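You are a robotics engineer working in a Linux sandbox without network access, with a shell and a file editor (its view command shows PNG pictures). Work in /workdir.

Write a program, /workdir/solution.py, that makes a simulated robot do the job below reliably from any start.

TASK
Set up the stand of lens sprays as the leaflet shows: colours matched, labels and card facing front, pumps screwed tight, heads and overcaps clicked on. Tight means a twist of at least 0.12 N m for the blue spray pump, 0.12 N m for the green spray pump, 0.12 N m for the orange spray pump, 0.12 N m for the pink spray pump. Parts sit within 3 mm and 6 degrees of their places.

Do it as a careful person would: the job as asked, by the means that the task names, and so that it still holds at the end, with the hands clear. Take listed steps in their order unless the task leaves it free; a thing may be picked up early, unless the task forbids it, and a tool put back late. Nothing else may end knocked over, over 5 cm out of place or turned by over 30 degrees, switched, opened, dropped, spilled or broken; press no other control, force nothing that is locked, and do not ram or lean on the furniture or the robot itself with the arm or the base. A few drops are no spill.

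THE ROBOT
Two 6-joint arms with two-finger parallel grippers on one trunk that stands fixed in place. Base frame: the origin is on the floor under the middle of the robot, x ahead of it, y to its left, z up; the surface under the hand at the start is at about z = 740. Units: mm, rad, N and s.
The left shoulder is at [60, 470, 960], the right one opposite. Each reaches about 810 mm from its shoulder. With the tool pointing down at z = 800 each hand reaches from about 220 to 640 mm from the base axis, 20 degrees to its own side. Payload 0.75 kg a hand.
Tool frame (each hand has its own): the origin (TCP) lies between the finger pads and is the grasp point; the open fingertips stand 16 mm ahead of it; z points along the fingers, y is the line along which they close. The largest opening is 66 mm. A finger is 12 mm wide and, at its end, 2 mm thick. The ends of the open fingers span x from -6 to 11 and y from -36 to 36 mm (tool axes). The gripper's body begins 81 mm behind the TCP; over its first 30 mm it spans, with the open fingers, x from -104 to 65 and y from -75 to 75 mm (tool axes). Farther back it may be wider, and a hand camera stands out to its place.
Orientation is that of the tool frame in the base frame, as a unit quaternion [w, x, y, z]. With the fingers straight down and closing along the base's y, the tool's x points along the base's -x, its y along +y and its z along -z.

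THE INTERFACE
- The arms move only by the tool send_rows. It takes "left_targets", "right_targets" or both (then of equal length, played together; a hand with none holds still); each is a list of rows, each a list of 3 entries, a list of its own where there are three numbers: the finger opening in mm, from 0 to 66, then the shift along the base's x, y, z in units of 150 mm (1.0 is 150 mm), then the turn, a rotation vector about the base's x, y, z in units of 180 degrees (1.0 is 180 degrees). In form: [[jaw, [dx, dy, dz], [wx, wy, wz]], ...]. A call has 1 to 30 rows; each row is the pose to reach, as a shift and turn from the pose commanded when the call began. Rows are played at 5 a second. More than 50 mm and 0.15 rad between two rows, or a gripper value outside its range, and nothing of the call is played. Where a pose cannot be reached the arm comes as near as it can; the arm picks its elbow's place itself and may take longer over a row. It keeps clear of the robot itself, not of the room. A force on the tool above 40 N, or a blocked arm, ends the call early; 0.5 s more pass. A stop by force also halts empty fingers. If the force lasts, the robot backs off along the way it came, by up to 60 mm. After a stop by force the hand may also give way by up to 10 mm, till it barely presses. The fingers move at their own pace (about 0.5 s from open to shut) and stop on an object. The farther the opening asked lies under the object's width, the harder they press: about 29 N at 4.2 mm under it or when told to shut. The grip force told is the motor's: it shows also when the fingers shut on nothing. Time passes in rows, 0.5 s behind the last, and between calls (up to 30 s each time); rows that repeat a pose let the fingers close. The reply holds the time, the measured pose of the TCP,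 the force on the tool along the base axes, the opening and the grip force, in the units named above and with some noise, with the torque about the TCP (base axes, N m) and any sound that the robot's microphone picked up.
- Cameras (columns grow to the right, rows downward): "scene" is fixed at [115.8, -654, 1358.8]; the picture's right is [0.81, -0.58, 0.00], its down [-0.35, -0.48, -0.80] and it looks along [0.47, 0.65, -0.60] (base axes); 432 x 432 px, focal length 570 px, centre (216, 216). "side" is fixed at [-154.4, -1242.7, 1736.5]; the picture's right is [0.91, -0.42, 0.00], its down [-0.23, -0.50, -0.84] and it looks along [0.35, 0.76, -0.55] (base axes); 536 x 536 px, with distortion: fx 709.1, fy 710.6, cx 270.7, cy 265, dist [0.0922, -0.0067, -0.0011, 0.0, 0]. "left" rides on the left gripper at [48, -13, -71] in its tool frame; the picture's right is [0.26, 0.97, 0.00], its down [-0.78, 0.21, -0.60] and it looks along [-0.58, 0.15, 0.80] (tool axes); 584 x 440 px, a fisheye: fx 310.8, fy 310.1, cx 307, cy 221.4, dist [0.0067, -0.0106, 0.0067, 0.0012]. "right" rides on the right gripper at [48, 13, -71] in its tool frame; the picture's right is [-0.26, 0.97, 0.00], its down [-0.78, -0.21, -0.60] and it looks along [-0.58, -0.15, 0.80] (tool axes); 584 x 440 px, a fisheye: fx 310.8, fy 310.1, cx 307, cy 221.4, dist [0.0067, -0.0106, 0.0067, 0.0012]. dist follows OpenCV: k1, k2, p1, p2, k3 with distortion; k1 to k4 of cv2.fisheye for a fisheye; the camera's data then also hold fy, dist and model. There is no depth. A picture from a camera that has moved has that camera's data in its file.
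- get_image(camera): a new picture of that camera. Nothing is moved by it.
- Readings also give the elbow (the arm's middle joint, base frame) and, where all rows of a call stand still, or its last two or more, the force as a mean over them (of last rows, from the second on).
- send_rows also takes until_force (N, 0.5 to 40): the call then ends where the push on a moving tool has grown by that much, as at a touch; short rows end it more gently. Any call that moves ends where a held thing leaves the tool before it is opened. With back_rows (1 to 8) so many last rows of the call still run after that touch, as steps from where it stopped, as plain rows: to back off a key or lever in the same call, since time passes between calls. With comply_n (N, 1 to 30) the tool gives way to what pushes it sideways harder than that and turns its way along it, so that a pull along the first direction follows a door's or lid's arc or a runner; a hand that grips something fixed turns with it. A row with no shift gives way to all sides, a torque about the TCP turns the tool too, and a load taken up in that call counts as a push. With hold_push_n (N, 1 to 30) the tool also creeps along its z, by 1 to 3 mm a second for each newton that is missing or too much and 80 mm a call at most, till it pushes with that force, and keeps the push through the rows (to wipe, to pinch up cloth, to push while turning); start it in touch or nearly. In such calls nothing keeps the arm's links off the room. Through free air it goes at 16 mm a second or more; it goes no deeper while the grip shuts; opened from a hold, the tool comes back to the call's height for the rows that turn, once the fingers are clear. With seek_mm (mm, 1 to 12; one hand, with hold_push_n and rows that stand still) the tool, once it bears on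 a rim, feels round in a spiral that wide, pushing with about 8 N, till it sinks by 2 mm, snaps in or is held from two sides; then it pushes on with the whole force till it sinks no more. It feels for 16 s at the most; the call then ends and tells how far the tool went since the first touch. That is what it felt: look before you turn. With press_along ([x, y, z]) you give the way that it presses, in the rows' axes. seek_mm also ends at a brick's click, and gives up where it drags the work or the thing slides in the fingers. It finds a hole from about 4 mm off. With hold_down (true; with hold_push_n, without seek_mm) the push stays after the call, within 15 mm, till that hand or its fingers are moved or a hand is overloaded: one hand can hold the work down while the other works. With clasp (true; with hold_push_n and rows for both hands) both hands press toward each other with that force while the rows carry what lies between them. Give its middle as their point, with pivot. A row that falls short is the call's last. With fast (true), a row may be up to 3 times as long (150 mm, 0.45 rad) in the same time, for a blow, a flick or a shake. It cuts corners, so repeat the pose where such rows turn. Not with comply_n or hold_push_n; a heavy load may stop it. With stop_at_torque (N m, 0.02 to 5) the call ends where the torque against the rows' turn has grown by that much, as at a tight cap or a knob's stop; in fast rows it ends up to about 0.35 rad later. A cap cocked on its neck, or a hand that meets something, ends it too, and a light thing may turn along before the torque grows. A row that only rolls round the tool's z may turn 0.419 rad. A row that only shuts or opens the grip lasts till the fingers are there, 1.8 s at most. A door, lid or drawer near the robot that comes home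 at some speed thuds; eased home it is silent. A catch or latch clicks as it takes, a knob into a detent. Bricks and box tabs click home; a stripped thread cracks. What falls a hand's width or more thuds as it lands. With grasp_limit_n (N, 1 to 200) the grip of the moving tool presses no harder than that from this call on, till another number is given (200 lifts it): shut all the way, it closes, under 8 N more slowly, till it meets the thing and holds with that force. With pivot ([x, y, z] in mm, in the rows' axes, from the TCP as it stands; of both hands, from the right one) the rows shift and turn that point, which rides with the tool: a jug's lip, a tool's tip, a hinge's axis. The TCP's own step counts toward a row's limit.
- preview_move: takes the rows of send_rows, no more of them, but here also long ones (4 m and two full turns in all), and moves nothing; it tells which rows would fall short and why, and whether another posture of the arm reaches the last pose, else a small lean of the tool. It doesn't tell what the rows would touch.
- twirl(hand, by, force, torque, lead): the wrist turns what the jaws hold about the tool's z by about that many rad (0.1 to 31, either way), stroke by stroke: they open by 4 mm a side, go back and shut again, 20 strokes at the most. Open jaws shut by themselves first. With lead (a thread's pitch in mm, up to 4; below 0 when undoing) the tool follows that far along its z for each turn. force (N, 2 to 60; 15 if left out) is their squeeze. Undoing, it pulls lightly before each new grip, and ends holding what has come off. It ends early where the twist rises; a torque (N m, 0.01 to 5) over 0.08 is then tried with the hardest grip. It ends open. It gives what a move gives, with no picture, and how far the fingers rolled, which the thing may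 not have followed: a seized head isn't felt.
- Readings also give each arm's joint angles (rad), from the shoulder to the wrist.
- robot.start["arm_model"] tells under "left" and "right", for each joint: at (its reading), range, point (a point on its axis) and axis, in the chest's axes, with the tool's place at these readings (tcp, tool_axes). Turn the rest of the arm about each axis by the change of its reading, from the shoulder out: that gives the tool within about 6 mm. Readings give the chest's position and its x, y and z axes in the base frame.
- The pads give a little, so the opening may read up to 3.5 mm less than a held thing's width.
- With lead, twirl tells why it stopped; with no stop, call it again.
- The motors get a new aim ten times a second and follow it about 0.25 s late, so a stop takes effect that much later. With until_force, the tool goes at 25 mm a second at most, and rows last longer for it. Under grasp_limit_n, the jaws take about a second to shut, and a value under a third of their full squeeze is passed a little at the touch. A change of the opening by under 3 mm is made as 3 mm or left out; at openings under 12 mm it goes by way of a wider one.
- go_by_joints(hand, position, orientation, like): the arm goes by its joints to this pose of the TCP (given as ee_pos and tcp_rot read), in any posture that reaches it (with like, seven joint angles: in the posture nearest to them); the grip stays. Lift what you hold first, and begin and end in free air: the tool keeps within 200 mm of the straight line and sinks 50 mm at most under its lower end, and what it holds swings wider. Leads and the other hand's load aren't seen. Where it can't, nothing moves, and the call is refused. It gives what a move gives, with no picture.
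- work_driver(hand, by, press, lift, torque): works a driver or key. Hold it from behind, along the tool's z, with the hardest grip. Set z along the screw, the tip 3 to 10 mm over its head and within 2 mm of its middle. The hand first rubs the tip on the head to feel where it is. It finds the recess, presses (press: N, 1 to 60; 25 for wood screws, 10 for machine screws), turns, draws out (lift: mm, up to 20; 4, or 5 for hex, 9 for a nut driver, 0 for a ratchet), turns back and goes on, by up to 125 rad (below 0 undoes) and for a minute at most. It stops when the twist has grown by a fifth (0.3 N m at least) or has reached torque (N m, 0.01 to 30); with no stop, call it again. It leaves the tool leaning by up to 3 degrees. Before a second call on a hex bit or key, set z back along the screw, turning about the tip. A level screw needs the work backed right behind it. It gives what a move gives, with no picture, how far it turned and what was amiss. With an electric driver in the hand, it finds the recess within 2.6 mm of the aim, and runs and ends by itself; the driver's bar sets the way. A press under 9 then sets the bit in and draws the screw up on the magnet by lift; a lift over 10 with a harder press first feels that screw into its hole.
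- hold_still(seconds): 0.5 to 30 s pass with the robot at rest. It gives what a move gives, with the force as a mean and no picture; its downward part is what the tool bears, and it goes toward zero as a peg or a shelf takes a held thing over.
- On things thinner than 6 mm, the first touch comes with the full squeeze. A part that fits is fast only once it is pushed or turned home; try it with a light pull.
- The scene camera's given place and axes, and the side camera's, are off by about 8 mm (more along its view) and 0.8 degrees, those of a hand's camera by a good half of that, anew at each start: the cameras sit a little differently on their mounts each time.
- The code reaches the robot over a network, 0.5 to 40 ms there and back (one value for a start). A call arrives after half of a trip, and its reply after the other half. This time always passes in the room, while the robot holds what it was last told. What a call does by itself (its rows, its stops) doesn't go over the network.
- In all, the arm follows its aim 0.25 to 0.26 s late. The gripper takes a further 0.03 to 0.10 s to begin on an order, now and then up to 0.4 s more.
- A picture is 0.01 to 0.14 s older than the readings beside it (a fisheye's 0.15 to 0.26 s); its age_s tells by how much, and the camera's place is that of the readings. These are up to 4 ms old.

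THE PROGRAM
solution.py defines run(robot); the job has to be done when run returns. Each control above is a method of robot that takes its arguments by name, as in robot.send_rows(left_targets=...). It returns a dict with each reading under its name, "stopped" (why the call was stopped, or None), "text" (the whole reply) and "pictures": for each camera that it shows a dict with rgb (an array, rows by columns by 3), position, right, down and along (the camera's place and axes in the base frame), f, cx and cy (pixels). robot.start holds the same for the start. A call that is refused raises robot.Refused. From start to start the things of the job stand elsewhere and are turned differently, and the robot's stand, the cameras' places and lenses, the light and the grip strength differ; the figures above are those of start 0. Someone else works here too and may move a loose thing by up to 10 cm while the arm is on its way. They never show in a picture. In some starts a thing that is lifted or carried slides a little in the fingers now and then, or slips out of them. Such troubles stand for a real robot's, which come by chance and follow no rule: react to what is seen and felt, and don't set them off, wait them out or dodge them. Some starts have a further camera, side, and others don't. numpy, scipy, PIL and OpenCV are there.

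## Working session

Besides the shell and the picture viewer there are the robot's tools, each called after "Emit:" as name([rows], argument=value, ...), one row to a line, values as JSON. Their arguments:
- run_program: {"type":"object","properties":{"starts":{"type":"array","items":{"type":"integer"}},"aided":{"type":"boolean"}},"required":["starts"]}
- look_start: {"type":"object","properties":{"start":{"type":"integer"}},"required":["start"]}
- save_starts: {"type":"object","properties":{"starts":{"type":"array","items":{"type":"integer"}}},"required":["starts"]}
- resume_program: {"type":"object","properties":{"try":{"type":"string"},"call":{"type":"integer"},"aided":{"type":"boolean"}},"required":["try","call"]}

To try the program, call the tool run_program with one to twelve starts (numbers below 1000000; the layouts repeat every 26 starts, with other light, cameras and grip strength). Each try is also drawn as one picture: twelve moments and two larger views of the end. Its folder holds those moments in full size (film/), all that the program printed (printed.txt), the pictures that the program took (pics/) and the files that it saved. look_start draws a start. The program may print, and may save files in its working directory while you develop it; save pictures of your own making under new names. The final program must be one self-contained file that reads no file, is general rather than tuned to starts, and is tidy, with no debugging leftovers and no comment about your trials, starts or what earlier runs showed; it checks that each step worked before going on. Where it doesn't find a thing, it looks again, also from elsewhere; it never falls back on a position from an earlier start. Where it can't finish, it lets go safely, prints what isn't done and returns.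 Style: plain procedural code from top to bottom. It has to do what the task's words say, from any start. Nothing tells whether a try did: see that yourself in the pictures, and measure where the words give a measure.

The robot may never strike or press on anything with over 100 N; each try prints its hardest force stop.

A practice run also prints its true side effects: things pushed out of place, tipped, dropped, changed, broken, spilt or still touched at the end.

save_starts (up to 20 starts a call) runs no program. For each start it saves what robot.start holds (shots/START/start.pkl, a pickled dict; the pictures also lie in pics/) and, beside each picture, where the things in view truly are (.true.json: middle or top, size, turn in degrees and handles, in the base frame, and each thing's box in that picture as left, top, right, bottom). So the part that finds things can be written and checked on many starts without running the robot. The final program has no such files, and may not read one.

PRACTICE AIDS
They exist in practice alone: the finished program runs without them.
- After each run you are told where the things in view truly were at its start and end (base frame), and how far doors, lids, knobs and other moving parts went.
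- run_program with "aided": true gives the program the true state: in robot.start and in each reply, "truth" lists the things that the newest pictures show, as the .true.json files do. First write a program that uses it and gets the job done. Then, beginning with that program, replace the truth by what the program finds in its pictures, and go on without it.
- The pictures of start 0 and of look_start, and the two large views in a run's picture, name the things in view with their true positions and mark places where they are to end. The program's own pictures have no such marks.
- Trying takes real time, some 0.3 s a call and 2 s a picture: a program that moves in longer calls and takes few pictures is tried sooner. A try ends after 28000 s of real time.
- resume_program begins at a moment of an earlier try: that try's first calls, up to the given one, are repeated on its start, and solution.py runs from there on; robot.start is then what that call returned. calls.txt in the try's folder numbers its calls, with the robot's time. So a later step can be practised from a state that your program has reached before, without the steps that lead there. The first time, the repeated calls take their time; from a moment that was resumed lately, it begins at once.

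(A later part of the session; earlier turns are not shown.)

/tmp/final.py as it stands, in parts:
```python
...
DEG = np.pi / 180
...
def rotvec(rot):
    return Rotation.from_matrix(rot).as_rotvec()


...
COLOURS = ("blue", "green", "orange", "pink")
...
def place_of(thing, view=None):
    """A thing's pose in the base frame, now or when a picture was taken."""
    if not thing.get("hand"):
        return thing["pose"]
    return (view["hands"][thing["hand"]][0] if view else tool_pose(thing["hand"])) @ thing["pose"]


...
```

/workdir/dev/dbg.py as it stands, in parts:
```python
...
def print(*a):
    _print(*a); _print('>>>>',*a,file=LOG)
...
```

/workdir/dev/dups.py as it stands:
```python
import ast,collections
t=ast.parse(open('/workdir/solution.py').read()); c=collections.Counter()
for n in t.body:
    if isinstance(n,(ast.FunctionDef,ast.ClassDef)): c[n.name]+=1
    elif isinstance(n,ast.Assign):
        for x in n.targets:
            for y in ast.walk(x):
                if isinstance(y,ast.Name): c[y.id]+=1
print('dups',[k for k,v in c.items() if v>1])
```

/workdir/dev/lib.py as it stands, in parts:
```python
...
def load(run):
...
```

```bash
cd /workdir && grep -n go_by_joints runs/031_start181/calls.txt | head; grep -n go_by_joints runs/031_start170/calls.txt | head; ls runs/031_start181/pics | sed -n '1,6p'; ls runs/031_start181/pics | tail -3; cat dev/lib.py; cat mk.sh; cat dev/stop.py; cat dev/j.py
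```

```text
1:1 0.8 s go_by_joints
2:2 1.5 s go_by_joints
667:667 816.5 s go_by_joints
668:668 817.2 s go_by_joints
1:1 1.3 s go_by_joints
2:2 2.0 s go_by_joints
156:156 222.4 s go_by_joints
157:157 223.1 s go_by_joints
000_left.json
000_left.png
000_right.json
000_right.png
000_scene.json
000_scene.png
983_right.png
985_right.json
985_right.png
import pickle,time,sys,glob
exec(''.join(open(f).read() for f in sorted(glob.glob('/workdir/src/[a-y]_*.py'))))
np.set_printoptions(precision=2,suppress=True,linewidth=170)
def grid(ims,cols,out='/tmp/m.png'):
    h=max(i.shape[0] for i in ims);w=max(i.shape[1] for i in ims)
    W=np.zeros((h*((len(ims)+cols-1)//cols),w*cols,3),np.uint8)
    for k,i in enumerate(ims): W[h*(k//cols):h*(k//cols)+i.shape[0],w*(k%cols):w*(k%cols)+i.shape[1]]=i
    cv2.imwrite(out,W[...,::-1])
def crop(v,centre,half,size=300,pts=(),gamma=1.0,text=None):
    s=size/(2*half); c=np.asarray(centre,float)
    M=np.array([[-s,0,size/2+s*c[0]],[0,-s,size/2+s*c[1]]])
    im=cv2.warpAffine(v['rgb'],M,(size,size),flags=cv2.INTER_CUBIC)
    if gamma!=1: im=((im/255.)**gamma*255).astype(np.uint8)
    for P,col in pts:
        for p in np.reshape(P,(-1,2)): cv2.circle(im,tuple(np.round((M@[*p,1])*8).astype(int)),8,col,-1,shift=3)
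    if text: cv2.putText(im,str(text),(2,12),0,0.45,(255,255,0))
    return im
class Lazy(dict):
    def __missing__(s,k):
        if k!='rgb': raise KeyError(k)
        s[k]=cv2.imdecode(s['jpg'],1); return s[k]
def load(run):
    V,S,truth=pickle.load(open(f'/workdir/runs/{run}/views.pkl','rb'))
    STATE.update(S); STATE['things']={}
    if V is None:
        V=sum([pickle.load(open(f,'rb')) for f in sorted(glob.glob(f'/workdir/runs/{run}/v0*.pkl'))],[])
        V=[Lazy(v) for v in V]
        for v in V: v.pop('rgb')
    for v in V:
        if 'hands' not in v: v['hands']={v['hand']:(v['tool'],v['jaw'])}
    if run[:3]>='023':
        for v in V[:22]: place_view(v,STATE['offset'][v['hand']],STATE['mount'][v['hand']])
    return V,truth
exec(open('/workdir/dev/common.py').read())
def show(v,thing,half=None,size=300,gamma=1.0,text=None,edges=True):
    fr=place_of(thing,v); pts=[]; parts=SHAPES[thing['kind']]
    for p in parts:
        P,px,n=outline(v,thing,p,fr)
        if len(P): pts.append((px,(255,255,255)))
    allp=project(v,apply(fr,np.vstack([p['corners'] for p in parts if p['paint']])))
    c=(allp.min(0)+allp.max(0))/2
    return crop(v,c,half or np.ptp(allp,axis=0).max()*.7+4,size,pts if edges else (),gamma,text)
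def plane_view(v,origin,ex,ey,half,res,step,gamma=.8):
    hx,hy=half
    U,W=np.meshgrid(np.arange(-hx,hx,res),np.arange(-hy,hy,res))
    P=origin+U[...,None]*np.asarray(ex,float)-W[...,None]*np.asarray(ey,float)
    im=cv2.remap(v['rgb'],project(v,P).astype(np.float32),None,cv2.INTER_CUBIC); im=((im/255.)**gamma*255).astype(np.uint8); o=im.copy()
    for g in np.arange(-(hx//step)*step,hx,step): x=int(round((g+hx)/res)); cv2.line(o,(x,0),(x,9999),(255,255,255) if g else (255,0,0),1)
    for g in np.arange(-(hy//step)*step,hy,step): x=int(round((g+hy)/res)); cv2.line(o,(0,x),(9999,x),(255,255,255) if g else (255,0,0),1)
    return cv2.addWeighted(im,.65,o,.35,0)
def side_view(v,origin,half,res,step,gamma=.8):
    d=unit((origin-v['eye'][:3,3])*(1,1,0)); return plane_view(v,origin,np.cross(d,UP),UP,half,res,step,gamma)
def overlay(v,keys,scale=1.0,gamma=.8):
    STATE['things']=v['things']; im=cv2.resize(v['rgb'],None,fx=scale,fy=scale,interpolation=cv2.INTER_CUBIC if scale>1 else cv2.INTER_AREA); im=((im/255.)**gamma*255).astype(np.uint8)
    for k,t in v['things'].items():
        if k in keys or k[0] in keys:
            for p in SHAPES[t['kind']]:
                for px in outline(v,t,p,place_of(t,v))[1]: cv2.circle(im,tuple(np.round((px+.5)*scale*8-4).astype(int)),6,(255,0,0),-1,shift=3)
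    return np.ascontiguousarray(im[::-1,::-1])
def at_mark(run,name):
    n,s=pickle.load(open(f'/workdir/runs/{run}/marks.pkl','rb'))[name]; STATE.update(s); return STATE['things']
def note(*a): print(*a)
def mark(*a): pass
def at_call(run,n,things):
    import ast
    T=pickle.load(open(f'/workdir/runs/{run}/texts.pkl','rb')); r={}
    for name,t in T[:n]:
        for l in t.split('\n'):
            k,_,v=l.partition(': ')
            if k.startswith(('left_','right_')):
                try: r[k]=ast.literal_eval(v)
                except Exception: pass
    STATE['reading']=r; STATE['things']=things
#!/bin/bash
cd /workdir; cat src/[a-y]_*.py dev/dbg.py dev/common.py "$@" > solution.py; python3 -m py_compile solution.py
python3 dev/dups.py
STOP=None; MOST=16
def ONLY(parts): return COLOURS


def run(robot):
  try:
    if 'SAVED' in globals():
        restore(robot); job(robot,STATE['parts'],STATE['done'])
    else: job(robot)
  except Enough: print("enough")
  finally: dump()
```

```bash
cd /workdir && cat src/e_see.py; cat dev/tops.py; ls dev; ls *.png /tmp/*.png 2>/dev/null | head -30
```

```text
# ---------------------------------------------------------------- measuring things in pictures

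HUES = {"blue": (222, 32, 0.35), "green": (125, 48, 0.3), "orange": (22, 13, 0.68), "pink": (335, 30, 0.33)}


def ramp(values, middle, width):
    return np.clip((values - middle) / width + 0.5, 0, 1)


def likeness(rgb, paint):
    """How much colours look like a paint, from 0 to 1."""
    hsv = cv2.cvtColor(np.float32(rgb).reshape(-1, 1, 3) / 255, cv2.COLOR_RGB2HSV).reshape(np.shape(rgb))
    hue, strength, light = np.moveaxis(hsv, -1, 0)
    if paint == "dark":
        return ramp(-light, -0.45, 0.2) * ramp(rgb[..., 2] + 14.0 - 0.85 * rgb[..., 0], 0, 14)
    if paint == "shade":
        return -2 * np.log(light + 0.05)
    if paint == "white":
        return ramp(-strength, -0.3, 0.25)
    middle, spread, least = HUES[paint]
    return ramp(spread - np.abs(wrap((hue - middle) * DEG)) / DEG, 0, 8) * ramp(strength, least, 0.14) * ramp(light, 0.1, 0.06)


def outline(view, thing, part, frame):
    """A part's outline as far as it shows: points in the thing's frame, pixels, outward directions."""
    points, along, first, second = np.moveaxis(part["edges"], 1, 0)
    to_eye = apply(inverse(frame), view["eye"][:3, 3]) - points
    rim = (first * to_eye).sum(1) * (second * to_eye).sum(1) < 0
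    points, along, outward = points[rim], along[rim], unit(first + second)[rim]
    across = unit(np.cross(along, to_eye[rim]))
    across *= np.sign((across * outward).sum(1))[:, None]
    points = points + part["rounding"] * (outward[:, 2:] > 0) * (across - outward / (outward * first[rim]).sum(1)[:, None])
    pixels, ahead, outside = (project(view, apply(frame, p)) for p in (points, points + along, points + across))
    normals = unit((ahead - pixels)[:, ::-1] * (1, -1))
    normals *= np.sign((normals * (outside - pixels)).sum(1))[:, None]
    keep = in_picture(view, pixels, 6)
    keep[keep] = in_sight(view, apply(frame, points[keep]), [thing], None if part["paint"] == "shade" else part)
    return points[keep], pixels[keep], normals[keep]


def find_edges(view, pixels, normals, paint, reach):
    """The three likeliest edges along each normal: how many pixels out they lie, and their worth."""
    steps = np.arange(-reach - 4, reach + 4.5)
    spots = pixels[:, None] + steps[:, None] * normals[:, None]
    line = np.mean([sample(view["rgb"], spots + aside * normals[:, None, ::-1] * (1, -1)) for aside in (-1.2, 0, 1.2)], 0)
    windows = np.lib.stride_tricks.sliding_window_view(line, 7, axis=1)
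    step = norm(windows @ np.array([0, 0.35, 0.65, 0, -0.65, -0.35, 0]))
    worth = step ** 2 / (step ** 2 + (0.1 * norm(windows.mean(-1)) + 6) ** 2)
    drop = 0 if paint is None else np.lib.stride_tricks.sliding_window_view(
        likeness(line, paint), 7, axis=1) @ np.array([1, 1, 1, 0, -1, -1, -1]) / 3
    before, peak, after = step[:, :-2], step[:, 1:-1], step[:, 2:]
    worth = (worth * np.clip(0.45 + 0.55 * drop, 0, 1))[:, 1:-1] * (peak >= before) * (peak > after)
    shifts = steps[4:-4] + np.clip(0.5 * (before - after) / np.minimum(before - 2 * peak + after, -1e-3), -0.5, 0.5)
    best = np.argsort(-worth, axis=1)[:, :3]
    return np.take_along_axis(shifts, best, 1), np.take_along_axis(worth, best, 1)


def match_edges(slopes, shifts, worths, spread, guesses, widths):
    """The unknowns that put most outline points on an edge, and the worth of each point's edge."""
    for width in widths:
        misses = shifts - (guesses @ slopes.T)[..., None]
        pulls = worths * np.exp(-0.5 * (misses / width[:, None]) ** 2)
        chosen = pulls.argmax(2)[..., None]
        pull, miss = (np.take_along_axis(values, chosen, 2)[..., 0] for values in (pulls, misses))
        weighted = slopes.T * (0.6 * pull / width ** 2)[:, None]
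        merit = 0.6 * pull.sum(1) - 0.5 * ((guesses / spread) ** 2).sum(1)
        guesses = guesses + np.linalg.solve(weighted @ slopes + np.diag(spread ** -2.0), (
            (weighted * miss[:, None]).sum(2) - guesses / spread ** 2)[..., None])[..., 0]
    return guesses[merit.argmax()], pull[merit.argmax()]


def fit(thing, views, spread, reach=8.0, swivel=0.0):
    """Moves a thing with its riders till their outlines lie on the pictures' edges; returns how well they do.

    spread: how far the pose may be off along and about each axis; swivel: and about the thing's
    own z; reach: how far to look, in mm.
    """
    if not views:
        return 0.0
    begin, middle = thing["pose"], SHAPES[thing["kind"]][0]["middle"]
    parts = [(member, part, inverse(begin) @ member["pose"])
             for member in [thing] + riders(thing) for part in SHAPES[member["kind"]]]
    sizes = np.array([view["focal"][0] / norm(apply(place_of(thing, view), middle) - view["eye"][:3, 3]) for view in views])
    play_of = [0.1 if view["hand"] == thing.get("hand") or len(views) == 1 else 0.35 for view in views]
    spread = np.maximum(np.r_[spread, swivel, 0.15, np.repeat(play_of, 3)], 1e-6)
    unknown, chance = np.zeros(len(spread)), np.random.default_rng(0)
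    for span in (reach, max(reach / 3, 1.5), 1.5):
        lines = [(np.zeros((0, len(spread))), np.zeros((0, 3)), np.zeros((0, 3)), np.zeros(0))]
        for number, view in enumerate(views):
            own = slice(8 + 3 * number, 11 + 3 * number)
            frame = moved(place_of(thing, view), unknown[own])
            carrier = (frame @ inverse(thing["pose"]))[:3, :3]
            for member, part, seat in parts:
                points, pixels, normals = outline(view, member, part, frame @ seat)
                if len(points) < 3:
                    continue
                shifts, worths = find_edges(view, pixels, normals, paint_of(member, part),
                                            int(np.clip(span * sizes[number], 3, 45)))
                points, slope = apply(seat, points), np.zeros((len(points), len(spread)))
                slope[:, own] = np.stack([((project(view, apply(frame, points) + 0.1 * axis) - pixels) * normals).sum(1) * 10
                                          for axis in np.eye(3)], 1)
                slope[:, :3] = slope[:, own] @ carrier
                slope[:, 3:6] = np.cross((points - middle) @ thing["pose"][:3, :3].T, slope[:, :3])
                slope[:, 6] = slope[:, 3:6] @ thing["pose"][:3, 2]
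                shifts, slope[:, 7] = shifts + (slope @ unknown)[:, None], 1
                lines.append((slope, shifts, worths, np.full(len(points), sizes[number])))
        slopes, shifts, worths, scales = (np.concatenate(column) for column in zip(*lines))
        count = int(np.clip(12000 / (len(slopes) + 1), 2, 60)) if span == reach else 1
        guesses = np.tile(unknown, (count, 1))
        guesses[1:, :7] += chance.normal(size=(count - 1, 7)) * spread[:7]
        widths = [np.maximum(scales * span * share, 0.8) for share in (0.3, 0.3, 0.2, 0.12, 0.07, 0.04, 0.04, 0.04)]
        unknown, pull = match_edges(slopes, shifts, worths, spread, guesses, widths)
        rot = spin(unknown[3:6]) @ begin[:3, :3] @ turn(2, unknown[6])
        put(thing, pose(apply(begin, middle) + unknown[:3] - rot @ middle, rot))
    return pull.sum() / max(len(pull), 15)


def find_mount(hand, views):
    """Finds how a camera sits on its hand from the edges of the open fingers."""
    view = dict(views[0], rgb=np.percentile([v["rgb"] for v in views], 75, axis=0).astype(np.uint8))
    (tip, back, front, _, thick), (root, far_back, far_front, far_inner, far_outer) = FINGER[:2]
    lines = [((back, 0, tip), (far_back, far_inner, root), 14), ((front, thick, tip), (far_front, far_outer, root), 14),
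             ((back, 0, tip), (front, 0, tip), 5)]
    points = np.vstack([np.linspace(a, b, count + 2)[1:-1] for a, b, count in lines])
    along = np.vstack([np.tile(unit(np.subtract(b, a)), (count, 1)) for a, b, count in lines])
    points = points + (0, view["hands"][hand][1] / 2, 0)
    points, along = np.vstack([points, points * (1, -1, 1)]) + (0, PAD[1], 0), np.vstack([along, along * (1, -1, 1)])

    def seen(mount, where):
        view["eye"] = pose(view["mount"][:3, 3] + mount[:3], spin(mount[3:6]) @ view["mount"][:3, :3])
        return project(view, where)

    mount, spread = np.zeros(7), np.array([4, 4, 6, 0.008, 0.008, 0.008, 0.2])
    for reach in (40, 25, 12, 6, 3):
        pixels = seen(mount, points)
        normals = unit((seen(mount, points + along) - pixels)[:, ::-1] * (1, -1))
        inside = np.repeat(pixels.reshape(2, -1, 2).mean(1), len(points) // 2, 0)
        normals *= np.sign(((pixels - inside) * normals).sum(1))[:, None]
        shift, worth = (values[:, 0] for values in find_edges(view, pixels, normals, "shade", reach))
        found = worth > 0.6
        slopes = np.stack([((seen(mount + step, points) - pixels) * normals).sum(1) * 1e4
                           for step in np.eye(7) * 1e-4], 1)[found] + np.eye(7)[6]
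        misses = shift[found] + slopes[:, :6] @ mount[:6]
        for _ in range(5):
            weight = 6 / (1 + ((misses - slopes @ mount) / (reach / 3)) ** 2)
            mount = np.linalg.solve((slopes.T * weight) @ slopes + np.diag(spread ** -2.0), (slopes.T * weight) @ misses)
    if (np.abs(misses - slopes @ mount) < 1).sum() < 45:
        raise Failed(f"the fingers are not found in the {hand} camera's pictures")
    STATE["mount"][hand], STATE["lens"][hand] = mount[:6], view


import sys,glob,re
for d in sorted(sum([glob.glob(f'/workdir/runs/{r}_*') for r in sys.argv[2:]],[])):
    o=[];on=False
    for l in open(d+'/log.txt'):
        if m:=re.search(r'MARK (head|cap|card)(_(\w))?',l):
            on=m[1]==sys.argv[1]
            if on: o.append('|'+m[3])
        elif on and (m:=re.search(r'TOP (\w)\w+ (\S+)\.0 (\S+)\.0',l)): o.append(m[1]+m[3]); o.append('');k=len(o)-1;snap=False
        elif on and (m:=re.search(r'press \[(.*?)\] \[(.*?)\]',l)) and len(o)>2 and o[-2][0] in 'lr' :
            v=[float(x) for x in m[1].split()]; f=[float(x) for x in m[2].split(',')]
            if not snap: o[k]='(%.0f,%.0f)%.0f'%(v[0],v[1],f[2])
        elif on and 'snap' in l: o[-1]+='*'; snap=True
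    print(d.split('t')[-1],' '.join(o).replace('-0,','0,').replace('-0)','0)'))
calls.py
cardgrip.py
cardplan.py
clicks.py
common.py
cs.py
dbg.py
dims.py
drop.py
dups.py
e1.py
e10.py
e11.py
e12.py
e2.py
e3.py
e4.py
e5.py
e6.py
e7.py
e8.py
e9.py
est.py
fake.py
final.py
findtest.py
fitf.py
fitk.py
fitk2.py
gates.py
heldall.py
heldtest.py
hs.py
j.py
k.py
lg.sh
lib.py
names.py
ov.py
pics.py
plantest.py
prof.py
rel.py
save.py
saved.py
sfm.py
sidetest.py
solution_031.py
stop.py
stopc.py
sub.py
tops.py
trace.py
/tmp/a.png
/tmp/b.png
/tmp/f.png
/tmp/m.png
/tmp/m2.png
/tmp/n.png
```

```bash
cd /workdir && sed -n 625,690p runs/031_start181/calls.txt | tr '\n' ';'; cat runs/031_start181/pics/671_left.json 2>/dev/null | head -c 600; ls runs/031_start181/pics | grep -E '^(5[6-9]|6[0-9])[0-9]_.*png' | tr '\n' ' '; echo; sed -n 140,170p runs/031_start170/calls.txt | tr '\n' ';'; ls runs/031_start170/pics | grep -E '^(1[3-7])[0-9]_.*png' | tr '\n' ' '
```

```text
625 764.8 s send_rows;626 765.6 s send_rows;627 766.5 s send_rows;628 769.0 s send_rows;629 770.4 s send_rows;630 771.5 s send_rows;631 772.9 s send_rows;632 774.2 s send_rows;633 775.4 s send_rows;634 776.5 s send_rows;635 777.2 s send_rows;636 778.6 s send_rows;637 782.6 s send_rows;638 782.6 s get_image;639 783.6 s send_rows;640 784.4 s send_rows;641 785.1 s send_rows;642 785.9 s send_rows;643 786.6 s send_rows;644 787.8 s send_rows;645 788.5 s send_rows;646 789.3 s send_rows;647 790.2 s send_rows;648 792.8 s send_rows;649 794.1 s send_rows;650 795.3 s send_rows;651 796.6 s send_rows;652 798.0 s send_rows;653 799.1 s send_rows;654 800.8 s send_rows;655 801.5 s send_rows;656 802.9 s send_rows;657 806.6 s send_rows;658 806.7 s get_image;659 807.7 s send_rows;660 808.4 s send_rows;661 809.2 s send_rows;662 809.9 s send_rows;663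 810.7 s send_rows;664 812.8 s send_rows;665 814.2 s send_rows;666 815.7 s send_rows;667 816.5 s go_by_joints;668 817.2 s go_by_joints;669 818.4 s send_rows;670 821.4 s send_rows;671 825.8 s send_rows;672 829.2 s send_rows;673 829.2 s get_image;674 832.8 s send_rows;675 836.5 s send_rows;676 836.5 s get_image;677 840.4 s send_rows;678 843.9 s send_rows;679 843.9 s get_image;680 847.5 s send_rows;681 851.1 s send_rows;682 851.2 s get_image;683 855.1 s send_rows;684 858.5 s send_rows;685 858.6 s get_image;686 862.1 s send_rows;687 866.0 s send_rows;688 866.0 s get_image;689 870.2 s send_rows;690 873.6 s send_rows;563_left.png 577_left.png 587_left.png 598_left.png 616_left.png 628_left.png 637_left.png 647_left.png 661_left.png 670_left.png 687_left.png 
140 204.3 s get_image;141 205.8 s send_rows;142 206.5 s send_rows;143 207.2 s send_rows;144 208.0 s send_rows;145 210.3 s send_rows;146 211.8 s send_rows;147 212.7 s send_rows;148 213.6 s send_rows;149 214.5 s send_rows;150 215.4 s send_rows;151 216.3 s send_rows;152 217.3 s send_rows;153 217.3 s get_image;154 218.5 s send_rows;155 221.7 s send_rows;156 222.4 s go_by_joints;157 223.1 s go_by_joints;158 224.4 s send_rows;159 228.2 s send_rows;160 232.0 s send_rows;161 232.0 s get_image;162 235.9 s send_rows;163 239.5 s send_rows;164 239.5 s get_image;165 244.6 s send_rows;166 245.7 s send_rows;167 245.7 s get_image;168 248.1 s send_rows;169 252.0 s send_rows;170 252.0 s get_image;133_left.png 134_right.png 140_left.png 142_left.png 144_left.png 147_left.png 151_left.png 156_left.png 159_left.png 161_left.png 163_left.png 178_left.png 
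```

```bash
cd /workdir && cat > dev/tp.py <<'E'
# tidy-run pictures: python3 dev/tp.py RUN from to [crop]
import sys,glob,cv2,numpy as np,os
run=sys.argv[1]; a,b=int(sys.argv[2]),int(sys.argv[3])
calls=[int(l.split()[0]) for l in open(f'/workdir/runs/{run}/calls.txt') if 'get_image' in l]
pics=sorted([f for f in glob.glob(f'/workdir/runs/{run}/pics/*.png') if not os.path.basename(f).startswith('000_')],key=lambda f:int(os.path.basename(f).split('_')[0]))
print(len(calls),len(pics))
ims=[]
sc=float(sys.argv[4]) if len(sys.argv)>4 else .7
for c,f in zip(calls,pics):
    if a<=c<=b:
        im=cv2.imread(f)[::-1,::-1]
        if len(sys.argv)>5:
            x0,y0,x1,y1=map(int,sys.argv[5].split(',')); im=im[y0:y1,x0:x1]
        im=cv2.resize(im,None,fx=sc,fy=sc,interpolation=cv2.INTER_AREA if sc<1 else cv2.INTER_CUBIC).copy()
        cv2.putText(im,f'{c} '+os.path.basename(f)[:-4],(3,14),0,.5,(0,255,255)); ims.append(im)
cols=max(1,1300//ims[0].shape[1]); h,w=ims[0].shape[:2]
W=np.zeros((h*((len(ims)+cols-1)//cols),w*cols,3),np.uint8)
for k,i in enumerate(ims): W[h*(k//cols):h*(k//cols+1),w*(k%cols):w*(k%cols+1)]=i
cv2.imwrite('/tmp/m.png',W)
E
python3 dev/tp.py 031_start181 600 680; cp /tmp/m.png /tmp/a.png; python3 dev/tp.py 031_start170 130 165
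```

```text
403 403
461 461
```

View /tmp/a.png

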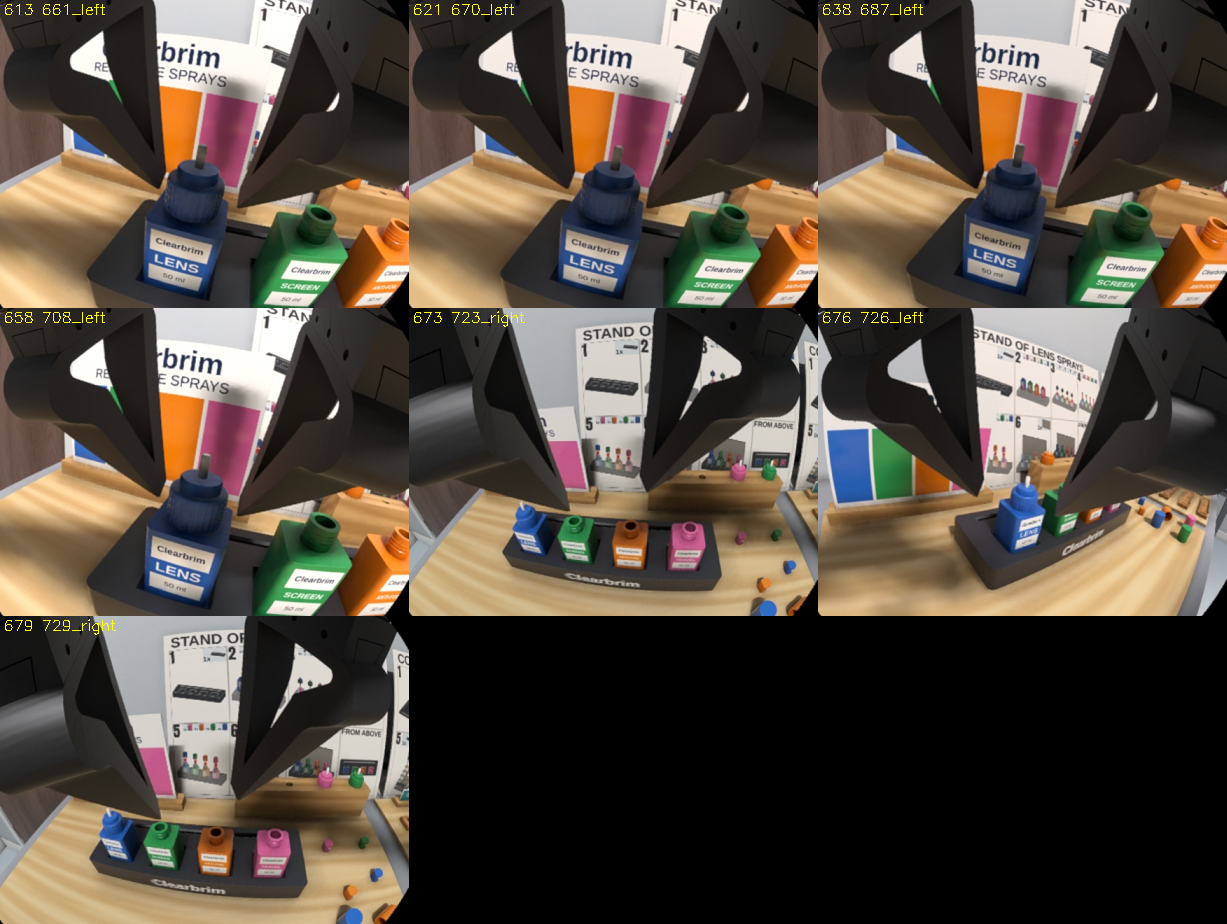

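View /tmp/m.png

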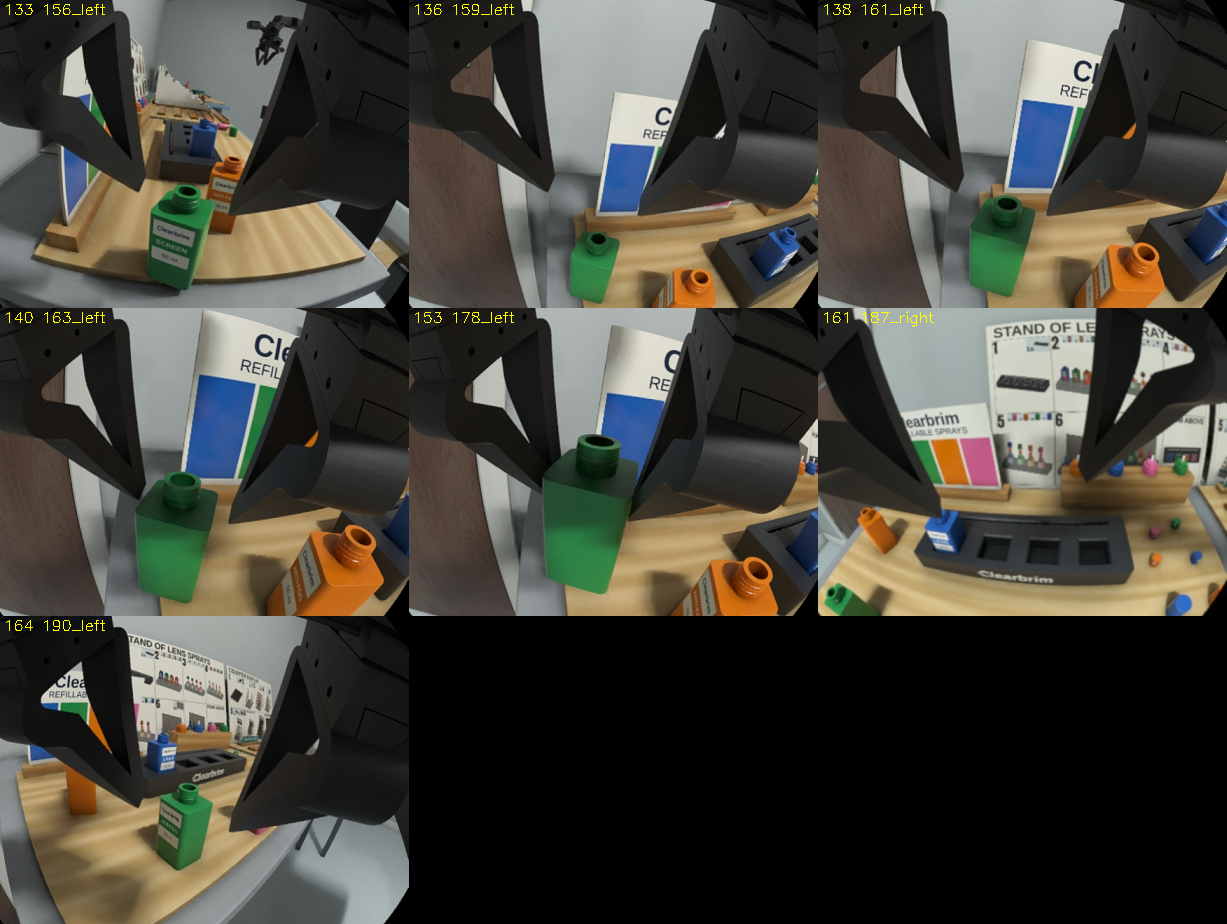

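```bash
cd /workdir && for r in 028 029; do for d in runs/${r}_*; do echo -n "$d: "; grep -E "RESULT .* head" $d/log.txt | sed -E 's/.*RESULT (\w)\w+ head \[[^]]*\] (-?[0-9]+\.?[0-9]?).*/\1\2/' | tr '\n' ' '; echo; done; done; cat dev/dbg.py | head -120; cat dev/common.py
```

```text
runs/028_start104: b1.0 g-2.4 o2.4 p0.2 
runs/028_start106: b1.8 g1.6 o0.5 p-1.2 
runs/028_start108: b0.4 g0.3 o11.5 p0.4 
runs/028_start109: b0.5 g1.1 o-2.0 p1.5 p-0.4 
runs/028_start112: b1.7 g-2.2 o0.0 p-2.5 p-5.1 p-2.5 p-3.9 
runs/028_start113: 
runs/028_start116: b-0.3 g0.1 o-2.0 p-1.0 
runs/028_start119: b-1.1 g1.1 o-1.4 p0.1 
runs/028_start122: b-0.3 g-0.8 o-1.0 p0.0 
runs/028_start123: b-1.6 g0.4 o-2.5 p0.1 
runs/028_start125: b0.2 g-1.7 g-0.7 o1.1 p-0.6 
runs/028_start127: b-1.5 g-1.4 o0.2 o-0.6 o-1.5 o-0.2 p1.0 
runs/029_start131: b0.4 g9.7 o-0.8 p-0.3 
runs/029_start133: b-0.8 g1.1 o-1.3 p4.2 
runs/029_start136: b8.2 g0.2 o0.2 p0.0 
runs/029_start137: b-0.5 g-2.3 o-0.5 p0.3 
runs/029_start139: b0.0 g2.7 o-1.3 p1.5 
runs/029_start140: b0.9 g2.2 o-2.4 p2.0 
runs/029_start141: b0.3 g-1.3 o-1.0 p-0.3 
runs/029_start143: b-0.8 g-2.3 o-0.6 p1.3 
runs/029_start144: b12.9 g10.9 o11.3 p9.5 
runs/029_start146: b0.3 b0.6 b-0.6 b-1.9 b-4.3 g-1.1 o-0.0 p0.9 
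runs/029_start150: b0.9 g2.4 o1.9 p0.4 
runs/029_start152: b-2.4 g1.4 o-0.0 p5.8 
import pickle, time, copy, base64, zlib
np.set_printoptions(precision=2, suppress=True, linewidth=170)
STEERS=[]; VIEWS=[]; TEXTS=[]; _MARKS={}; BASE=[0]; TRUTH=[None]
_look=look
def look(hand):
    v=_look(hand); v['things']=copy.deepcopy(STATE['things']); v['truth']=TRUTH[0]; VIEWS.append(dict(v,rgb=None,call=BASE[0]+len(TEXTS),jpg=cv2.imencode('.jpg',v['rgb'],[cv2.IMWRITE_JPEG_QUALITY,93,cv2.IMWRITE_JPEG_SAMPLING_FACTOR,cv2.IMWRITE_JPEG_SAMPLING_FACTOR_444])[1])); v.pop('things'); v.pop('truth'); return v
def snapshot():
    s={k:v for k,v in STATE.items() if k not in('robot','dbg','views')}; s['lens']={h:dict(v,rgb=np.zeros((440,584,0))) for h,v in s.get('lens',{}).items()}; s['reading']={k:v for k,v in s['reading'].items() if k!='pictures'}
    return copy.deepcopy(s)
def mark(name):
    _MARKS[name]=(BASE[0]+len(TEXTS),snapshot()); note('MARK',name,_MARKS[name][0])
def dump():
    LOG.flush()
    for i in range(0,len(VIEWS),200): pickle.dump(VIEWS[i:i+200],open('v%04d.pkl'%i,'wb'))
    pickle.dump((None,snapshot(),STATE['robot'].start.get('truth')),open('views.pkl','wb')); pickle.dump(STEERS,open('steers.pkl','wb'))
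    pickle.dump(TEXTS,open('texts.pkl','wb')); mark('end'); pickle.dump(_MARKS,open('marks.pkl','wb'))
_print=print; LOG=open('log.txt','w'); TROUBLES=[0]
class Enough(Exception): pass
def print(*a):
    _print(*a); _print('>>>>',*a,file=LOG)
def note(*a):
    _print('%4d'%len(VIEWS),*[str(x).replace('np.float64','').replace('np.int64','') if not isinstance(x,float) else round(x,2) for x in a],file=LOG); LOG.flush()
    if a[0]=='TROUBLE':
        TROUBLES[0]+=1
        if TROUBLES[0]>=MOST: raise Enough()
_call=call
def call(name,**k):
    r=_call(name,**k); TEXTS.append((name,r['text'])); TRUTH[0]=r.get('truth')
    extra=[l for l in r['text'].split('\n') if not l.startswith(('stops so far','clock','left_','right_','chest','left joints','right joints'))]
    if extra and name!='get_image' and name!='go_by_joints': note('  SAID',' | '.join(extra)[:200])
    return r
def restore(robot):
    n,s=pickle.loads(zlib.decompress(base64.b64decode(SAVED))); STATE['snaps']=0; STATE.update(s); STATE['robot']=robot; BASE[0]=n
    if not STATE.get('lens'): STATE['lens']={h:look(h) for h in HANDS}
    return STATE['things']
KIND={'bottle':'bottle','pump':'pump','head':'head','overcap':'cap','card':'card'}
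def from_truth(truth):
    th={}
    for t in truth:
        w=t['name'].split()
        if w[-1] not in KIND: continue
        kind=KIND[w[-1]]; col=w[0] if kind!='card' else None
        R=turn(2,(t['yaw']+90)*DEG)
        if t['tilt']>45: R=turn(2,t['yaw']*DEG)@turn(1,90*DEG)
        cz={'bottle':37,'pump':-10,'head':7,'cap':13.5,'card':85}[kind]
        th[kind,col]=dict(kind=kind,colour=col,pose=pose(np.array(t['centre'])-R@[0,0,cz],R))
    C=th['card',None]['pose'][:3,3]
    for k in FIXED: th[k,None]=dict(kind=k,colour=None,pose=pose(C+(-117,-160,-1)))
    return th
def aided_world(robot):
    take_over(robot)
    views=survey()
    tr={}
    for r in [robot.start]+[call('get_image',camera='scene')]:
        for t in r['truth']: tr[t['name']]=t
    th=STATE['things']=from_truth(tr.values())
    for k,t in th.items():
        if k[0] in('fixtures','mat'): continue
        fit(t,views,[4,4,3,0,0.03*(k[0]=='card'),0.2*has_heading(t)])
    for k in('fixtures','mat'): th[k,None]['pose']=th['stand',None]['pose']
    return th
def truth(*names):
    r=call('get_image',camera='scene')
    for t in r['truth']:
        if any(n in t['name'] for n in names): note('TRUE',t['name'],t['centre'],t['yaw'],t['tilt'],t['foot_top_z'])
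def seat(col): return STATE['things']['stand',None]['pose']@pose((-14,90-60*COLOURS.index(col),10))
```

```bash
cd /workdir && for x in "028_start108 orange" "029_start131 green" "029_start136 blue" "029_start152 pink"; do set -- $x; echo "== $x"; awk "/MARK head_$2/{f=1} f{print} /SNAPPED/{if(f) exit}" runs/$1/log.txt | grep -E "PLAN|inspect|RESULT|held fit|MISS|TROUBLE|>>>>|rest fit $2 head|width" | cut -c1-190; done
```

```text
== 028_start108 orange
 259 PLAN orange head ([('right', (10.0), [([1.0, 50.0], '', 0.7), ([-3.0, 50.0], '', 1.2)])], 0)
 260 rest fit orange head 0.73 [-1.92  1.91 -1.02] -0.6
 261 rest fit orange head 0.66 [ 0.88 -0.24 -1.01] -0.51
 262 rest fit orange head 0.66 [ 0.67 -0.1  -0.44] -0.47
 262 width 12.7 33.7
 263 held fit orange head [0.59] [-0.13 -0.37  0.01] [-0.04 -0.66  0.04]
 264 held fit orange head [0.75] [0.04 0.25 0.63] [-0.4  -0.02  0.17]
 266 held fit orange head [0.65] [ 0.03 -0.27 -0.29] [-0.1  -0.14  0.03]
 268 held fit orange head [0.63] [-0.08  0.2  -0.08] [0.39 0.12 0.61]
 269   MISS orange head [-1.6  -1.38] 8.12 [-0.38  0.29 -0.97]
 270 held fit orange head [0.62] [ 0.2  -0.25 -0.04] [-0.19  0.23 -0.25]
 271   MISS orange head [-0.15  1.52] 8.92 [-0.18  0.5   0.33]
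 272 held fit orange head [0.64] [-0.43 -0.    0.14] [-0.05  0.01  0.19]
 273   MISS orange head [-0.04  0.7 ] 8.98 [-0.15  0.23 -0.41]
 274 held fit orange head [0.62] [ 0.15 -0.02  0.2 ] [-0.04 -0.12  0.13]
 277 rest fit orange head 0.53 [-0.22  0.07  0.07] 11.06
 277 rest fit orange head 0.19 [-0.01 -2.21 -1.41] 1.13
 277 RESULT orange head [-0.22  0.06  0.07] 11.53 [0.53 0.16]
== 029_start131 green
 293 inspect green head [ 480.93 -302.83  757.75] [-0.14  0.99 -0.  ] 1.0 [-0.47  0.88 -0.  ] ((0.0), (0.0))
 294 inspect green head [ 481.12 -302.78  759.39] [-0.02  1.   -0.  ] 1.0 [ 0.02 -1.    0.  ] ((0.0), (0.0))
 295 inspect green head [ 481.35 -303.14  758.88] [-0.16  0.99 -0.  ] 1.0 [-0.02 -1.    0.  ] ((0.0), (0.0))
 295 rest fit green head 0.66 [0.23 0.44 0.05] 1.08
 295 PLAN green head ([('right', (10.0), [([-50.0, 75.0], '', 0.9), ([30.0, 75.0], '', 1.2)])], 0)
 296 rest fit green head 0.69 [-0.6  -1.25 -0.23] -0.04
 297 rest fit green head 0.52 [-0.11  0.99 -0.37] -1.32
 298 rest fit green head 0.47 [-0.02 -0.1  -0.75] -0.84
 298 width 12.2 32.3
 299 held fit green head [0.24 0.25 0.28 0.29 0.21 0.3  0.21 0.29 0.35 0.18 0.36] [0.57 0.05 0.6 ] [-0.05 -0.    0.58]
 300 held fit green head [0.26 0.27 0.26 0.25 0.21 0.28 0.26 0.32 0.26 0.19 0.38] [-0.4  -0.02  0.01] [-0.25 -0.31  0.44]
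 301 rest fit green head 0.49 [-0.53  0.17 -0.05] -3.61
 302 inspect green head [343.66  -1.92 758.43] [ 0.98  0.21 -0.  ] 1.0 [-1.   -0.03  0.  ] ((0.0), (0.0))
 303 inspect green head [343.85  -1.58 759.35] [ 0.37 -0.93  0.  ] 1.0 [-0.31 -0.95  0.  ] ((0.6551538479694581), (0.0))
 304 inspect green head [343.89  -1.49 759.72] [ 0.34 -0.94  0.  ] 1.0 [-0.  1. -0.] ((0.6906409980143084), (0.045891997480030436))
 305 inspect green head [343.9   -1.48 759.7 ] [-0.86  0.5  -0.  ] 1.0 [-0.34  0.94 -0.  ] ((0.040552552445825084), (-0.11776315592052122))
 305 rest fit green head 0.5 [0.55 0.84 0.08] -0.31
 305 PLAN green head ([('right', (10.0), [([105.0, 55.0], '', 0.0), ([15.0, 55.0], '', 0.7)])], 0)
 306 rest fit green head 0.4 [-0.28  2.05 -1.24] -2.6
 307 rest fit green head 0.41 [ 0.76  3.04 -2.04] 0.83
 308 rest fit green head 0.44 [ 0.31  1.18 -0.41] 0.36
 308 width 12.5 32.8
 309 held fit green head [0.25 0.34 0.42 0.25 0.59] [ 0.69 -0.75 -1.99] [-16.83   0.8  -24.96]
 310 held fit green head [0.57] [ 0.27 -0.24 -0.47] [-0.09 -0.32 -0.39]
 311 rest fit green head 0.55 [ 0.11  0.17 -1.12] 3.57
 312 inspect green head [342.95   5.43 758.38] [ 0.97  0.26 -0.  ] 1.0 [-0.97 -0.26  0.  ] ((0.0), (0.0))
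 313 inspect green head [344.02   3.35 757.29] [-0.09  1.   -0.  ] 1.0 [ 0.09 -1.    0.  ] ((0.0), (0.0))
 314 inspect green head [343.97   3.22 757.09] [-0.98  0.21 -0.  ] 1.0 [ 0.79  0.62 -0.  ] ((0.0), (-0.28775584668613147))
 315 inspect green head [343.97   2.46 757.6 ] [-1.   -0.05 -0.  ] 1.0 None ((2.1147704987382445), (-0.6768867866627599))
 315 rest fit green head 0.57 [ 0.38  1.39 -0.49] -11.74
 315 PLAN green head ([('right', (10.0), [([171.0, 70.0], '', 3.8), ([-2.0, 70.0], '', 1.8)])], 0)
 316 rest fit green head 0.56 [-1.29  0.76  0.06] -6.15
 317 rest fit green head 0.62 [ 0.63 -0.25  1.15] -0.33
 317 width 12.5 32.8
 318 held fit green head [0.83] [ 0.19 -0.06  0.8 ] [-0.04 -1.99 -0.07]
 319 held fit green head [0.7] [0.04 0.04 0.14] [-0.61 -0.43 -1.11]
 321 held fit green head [0.82] [-0.11 -0.05  0.51] [ 0.19 -0.29  0.7 ]
 323 held fit green head [0.74] [-0.26  0.09  0.15] [-0.18  0.31 -0.42]
 324   MISS green head [0.37 0.06] 7.21 [-0.07  0.36  0.56]
 325 held fit green head [0.73] [-0.17 -0.07 -0.02] [ 0.19 -0.18  0.16]
 328 rest fit green head 0.54 [ 0.28  0.16 -0.42] 10.44
 328 rest fit green head 0.14 [-0.06 -1.05  1.84] -1.31
 328 RESULT green head [ 0.28  0.16 -0.42] 9.77 [0.54 0.12]
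== 029_start136 blue
 290 inspect blue head [ 547.22 -305.27  764.6 ] [ 1.   -0.03  0.  ] 1.0 [-1.    0.03 -0.  ] ((0.0), (0.0))
 292 inspect blue head [ 547.52 -305.08  764.84] [-0.99 -0.16 -0.  ] 1.0 [0.01 1.   0.  ] ((0.0), (0.0))
 293 inspect blue head [ 547.41 -304.87  764.25] [-0.25 -0.97 -0.  ] 1.0 None ((2.1724805466787918), (0.0))
 293 rest fit blue head 0.56 [-0.64  0.79 -0.34] -7.58
 293 PLAN blue head ([('right', (10.0), [([-67.0, 45.0], '', 3.3), ([43.0, 45.0], '', 5.0)])], 0)
 294 rest fit blue head 0.63 [-0.09  0.96 -1.22] -3.71
 295 rest fit blue head 0.65 [ 1.07 -0.16 -0.58] -1.37
 296 rest fit blue head 0.52 [ 0.16 -0.12  0.23] -0.43
 296 width 12.5 32.9
 297 held fit blue head [0.35 0.34 0.22 0.26 0.17 0.31 0.15 0.3 ] [ 0.   -0.34  0.16] [-1.44 -1.44 -1.32]
 298 held fit blue head [0.18 0.2  0.49 0.23 0.53 0.28 0.23 0.29] [0.25 0.06 0.26] [-17.04   0.77 -18.  ]
>>>> blue head: the blue head cannot be brought to its place as it is held
 298 TROUBLE click_on 1953
 300 held fit blue head [0.48 0.48] [-0.15 -0.01 -0.15] [0.41 0.17 0.26]
 302 held fit blue head [0.43 0.43 0.24 0.26 0.21 0.25 0.19 0.25] [ 0.12 -0.    0.44] [ 0.12  0.09 -0.06]
 304 held fit blue head [0.33 0.33 0.2  0.25 0.22 0.26 0.19 0.24] [-0.01 -0.   -0.05] [-0.04 -0.17 -0.18]
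 305   MISS blue head [-0.5  -0.33] 6.53 [ 0.21 -0.54  0.31]
 306 held fit blue head [0.29 0.29 0.2  0.23 0.21 0.25 0.18 0.24 0.13 0.29 0.15] [ 0.21 -0.01 -0.15] [-0.13  0.3  -0.34]
 309 rest fit blue head 0.44 [-0.52 -0.32  0.23] 9.56
 309 rest fit blue head 0.3 [ 0.03 -0.44 -3.68] -0.58
 309 RESULT blue head [-0.51 -0.34  0.23] 8.23 [0.44 0.26]
== 029_start152 pink
 300 PLAN pink head ([('right', (10.0), [([-0.0, 60.0], '', 0.6), ([0.0, 60.0], '', 0.0)])], 0)
 301 rest fit pink head 0.72 [-1.12  2.63  0.09] 0.78
 302 rest fit pink head 0.67 [-0.26  0.18  0.86] 1.47
 303 rest fit pink head 0.61 [-0.34  0.08  0.39] -0.34
 303 width 12.4 33.2
 304 held fit pink head [0.47 0.49] [-1.07 -0.2   0.88] [ 0.47 -2.41  0.31]
 305 held fit pink head [0.59] [ 0.03 -0.24  0.6 ] [ 1.09 -0.12  1.16]
 307 held fit pink head [0.66] [ 0.35  0.01 -0.3 ] [-0.06  0.28 -0.29]
 309 held fit pink head [0.59] [ 0.27 -0.15 -0.25] [-0.05 -0.15 -0.52]
 310   MISS pink head [-0.69 -0.43] 10.36 [-0.78  0.51 -0.1 ]
 311 held fit pink head [0.53] [-0.47  0.18  0.41] [ 0.53 -0.09  0.81]
 314 rest fit pink head 0.67 [ 0.11  0.01 -0.14] 0.65
 314 rest fit pink head 0.67 [-0.55 -0.01  0.7 ] -2.74
 314 RESULT pink head [ 0.11  0.02 -0.14] 5.81 [0.67 0.57]
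```

```bash
cd /workdir && cat > dev/hy.py <<'E'
exec(open('/workdir/dev/lib.py').read())
for d in sorted(sum([glob.glob(f'/workdir/runs/{r}_*') for r in sys.argv[1:]],[])):
    run=d.split('/')[-1]; V,tr=load(run); o=[]
    for c in COLOURS:
        last=None
        for i,v in enumerate(V):
            t=v['things'].get(('head',c))
            if t and t.get('hand') and t.get('ready') and v['hand']==t['hand']: last=i
        if last is None: continue
        v=V[last]; t=v['things']['head',c]; st=v['things']['stand',None]['pose']
        est=rotvec(place_of(t,v)[:3,:3])[2]/DEG; sy=rotvec(st[:3,:3])[2]/DEG
        hd=v['hands'][t['hand']][0][:3,2]; hd=np.arctan2(hd[1],hd[0])/DEG
        def ty(i):
            for j in range(i,min(i+6,len(V))):
                for x in V[j]['truth'] or []:
                    if x['name']==c+' spray head': return x['yaw']+90
            return np.nan
        o.append('%s v%d g%4.0f e%5.1f t%5.1f f%5.1f%s'%(c[0],last,hd-est,est-sy,ty(last)-sy,ty(last+3)-sy,'*' if abs(ty(last+3)-sy)>5 else ' '))
    print(run[:3],run[9:].ljust(3),' | '.join(o))
E
python3 dev/hy.py 028 029 030
```

```text
028 104 b v311 g   2 e -0.2 t  1.7 f  1.7  | g v331 g -31 e  0.4 t -1.0 f -2.0  | o v345 g  45 e -0.6 t  2.2 f  6.2* | p v359 g   1 e -0.2 t  1.4 f  1.4 
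028 106 b v233 g   4 e  0.1 t  2.2 f  2.2  | g v256 g  52 e  0.3 t  4.4 f  4.4  | o v272 g   0 e -0.9 t  1.1 f  0.1  | p v286 g   1 e  0.1 t  0.5 f -0.5 
028 108 b v235 g  -0 e -0.9 t  1.4 f  1.4  | g v255 g   1 e -0.3 t  1.3 f  1.3  | o v273 g  -2 e 15.1 t 15.3 f 16.3* | p v287 g  -0 e  0.6 t  1.0 f  1.0 
028 109 b v250 g  29 e -0.9 t  1.4 f  2.4  | g v263 g  49 e  0.3 t  2.9 f  2.9  | o v277 g -20 e  0.7 t -2.2 f -2.2  | p v295 g -33 e -2.1 t -2.2 f -2.2 
028 112 b v234 g   1 e -0.6 t -1.0 f  0.0  | g v250 g  47 e -0.1 t  1.3 f  0.3  | o v286 g   1 e  0.6 t  0.4 f  0.4  | p v313 g  -4 e  0.9 t -3.0 f -3.0 
028 113 
028 116 b v238 g  47 e  0.0 t  3.0 f  2.0  | g v252 g  46 e  0.8 t  3.2 f  3.2  | o v277 g -19 e  0.6 t -3.5 f -3.5  | p v297 g -38 e -0.9 t -3.3 f -4.3 
028 119 b v282 g -47 e -0.5 t -3.4 f -3.4  | g v298 g  48 e -0.6 t  3.7 f  4.7  | o v314 g -16 e  0.1 t -1.2 f -1.2  | p v331 g  -2 e -0.0 t  0.8 f -0.2 
028 122 b v298 g -32 e -0.5 t -2.2 f -1.2  | g v312 g  47 e  0.1 t  1.9 f  1.9  | o v326 g   1 e  0.5 t  1.4 f  0.4  | p v340 g  -3 e  2.0 t  1.4 f  1.4 
028 123 b v263 g -27 e -0.5 t -2.2 f -3.2  | g v279 g  31 e -0.3 t  1.4 f  1.4  | o v299 g   1 e -0.6 t -0.3 f -1.3  | p v326 g  -0 e -0.2 t -0.1 f -0.1 
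028 125 b v287 g  50 e  0.2 t  2.9 f  3.9  | g v307 g -18 e  0.8 t -1.0 f -1.0  | o v326 g  16 e -0.0 t  0.9 f  0.9  | p v340 g -34 e  0.5 t -2.0 f -3.0 
028 127 b v339 g   0 e  1.2 t  1.2 f -0.8  | g v366 g -31 e -0.0 t -1.8 f -2.8  | o v386 g -19 e  0.9 t -1.2 f -1.2  | p v414 g -35 e  1.3 t -1.4 f -1.4 
029 131 b v288 g   1 e -0.3 t  1.7 f  1.7  | g v324 g  -4 e 14.9 t 16.0 f 15.0* | o v344 g -18 e  1.2 t -0.5 f  0.5  | p v357 g -35 e  0.5 t -1.7 f -0.7 
029 133 b v302 g   2 e -0.8 t  0.5 f  0.5  | g v318 g  29 e  0.0 t  0.9 f  2.9  | o v332 g -18 e -0.9 t -4.4 f -3.4  | p v346 g -35 e  0.1 t -2.2 f -1.2 
029 136 b v305 g  19 e 16.4 t 18.0 f 19.0* | g v325 g  48 e -0.5 t  3.4 f  3.4  | o v339 g  49 e -0.1 t  4.5 f  4.5  | p v357 g   2 e  1.1 t  1.6 f  1.6 
029 137 b v326 g   3 e -0.3 t  0.7 f -0.3  | g v346 g -33 e  0.0 t -3.3 f -4.3  | o v360 g  -3 e -0.2 t -0.2 f -0.2  | p v372 g  27 e -0.1 t  2.7 f  1.7 
029 139 b v247 g  32 e  0.9 t  1.8 f  1.8  | g v261 g  47 e  1.1 t  1.7 f  2.7  | o v282 g   1 e  1.0 t -0.9 f  0.1  | p v294 g   3 e -0.2 t -0.6 f  0.4 
029 140 b v249 g   3 e -0.4 t  2.1 f  2.1  | g v263 g  50 e -0.3 t  3.1 f  4.1  | o v277 g -20 e  0.0 t -4.5 f -2.5  | p v300 g   3 e -1.2 t  1.3 f  2.3 
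029 141 b v290 g   3 e -0.4 t  0.4 f  0.4  | g v310 g   1 e  0.3 t -1.5 f -3.5  | o v326 g  16 e  0.4 t  0.6 f  0.6  | p v340 g   3 e -0.2 t -0.5 f -1.5 
029 143 b v237 g   2 e -0.5 t  0.7 f -0.3  | g v257 g  -1 e  0.2 t -2.1 f -2.1  | o v271 g  15 e -0.1 t -0.1 f  0.9  | p v285 g   2 e -0.4 t  0.8 f  1.8 
029 144 b v281 g -32 e 15.1 t 13.3 f 13.3* | g v297 g  43 e 15.7 t 15.9 f 15.9* | o v311 g  44 e 14.6 t 14.6 f 15.6* | p v325 g   1 e 15.3 t 15.4 f 15.4*
029 146 b v227 g   2 e -0.3 t -0.5 f -0.5  | g v270 g  70 e  0.4 t  2.0 f  2.0  | o v286 g  15 e -0.2 t  0.6 f  0.6  | p v304 g   1 e  0.1 t -0.4 f -0.4 
029 150 b v319 g   1 e -0.2 t -0.4 f  0.6  | g v339 g   0 e  0.3 t -0.0 f -0.0  | o v355 g  17 e  0.0 t  1.7 f  2.7  | p v369 g  74 e  1.0 t  2.5 f  0.5 
029 152 b v266 g  56 e -0.1 t -1.3 f -1.3  | g v280 g  47 e  0.2 t  4.1 f  4.1  | o v296 g  -1 e -0.4 t  0.0 f  1.0  | p v310 g   2 e -0.1 t  0.1 f  1.1 
030 10  
030 12  
030 13  
030 17  p v119 g  74 e  1.0 t  2.3 f  2.3 
030 2   
030 24  
030 25  
030 4   g v101 g  19 e -0.7 t  3.5 f  4.5 
030 5   p v113 g -33 e -0.6 t -0.9 f -0.9 
030 6   
030 8   
030 9   
```

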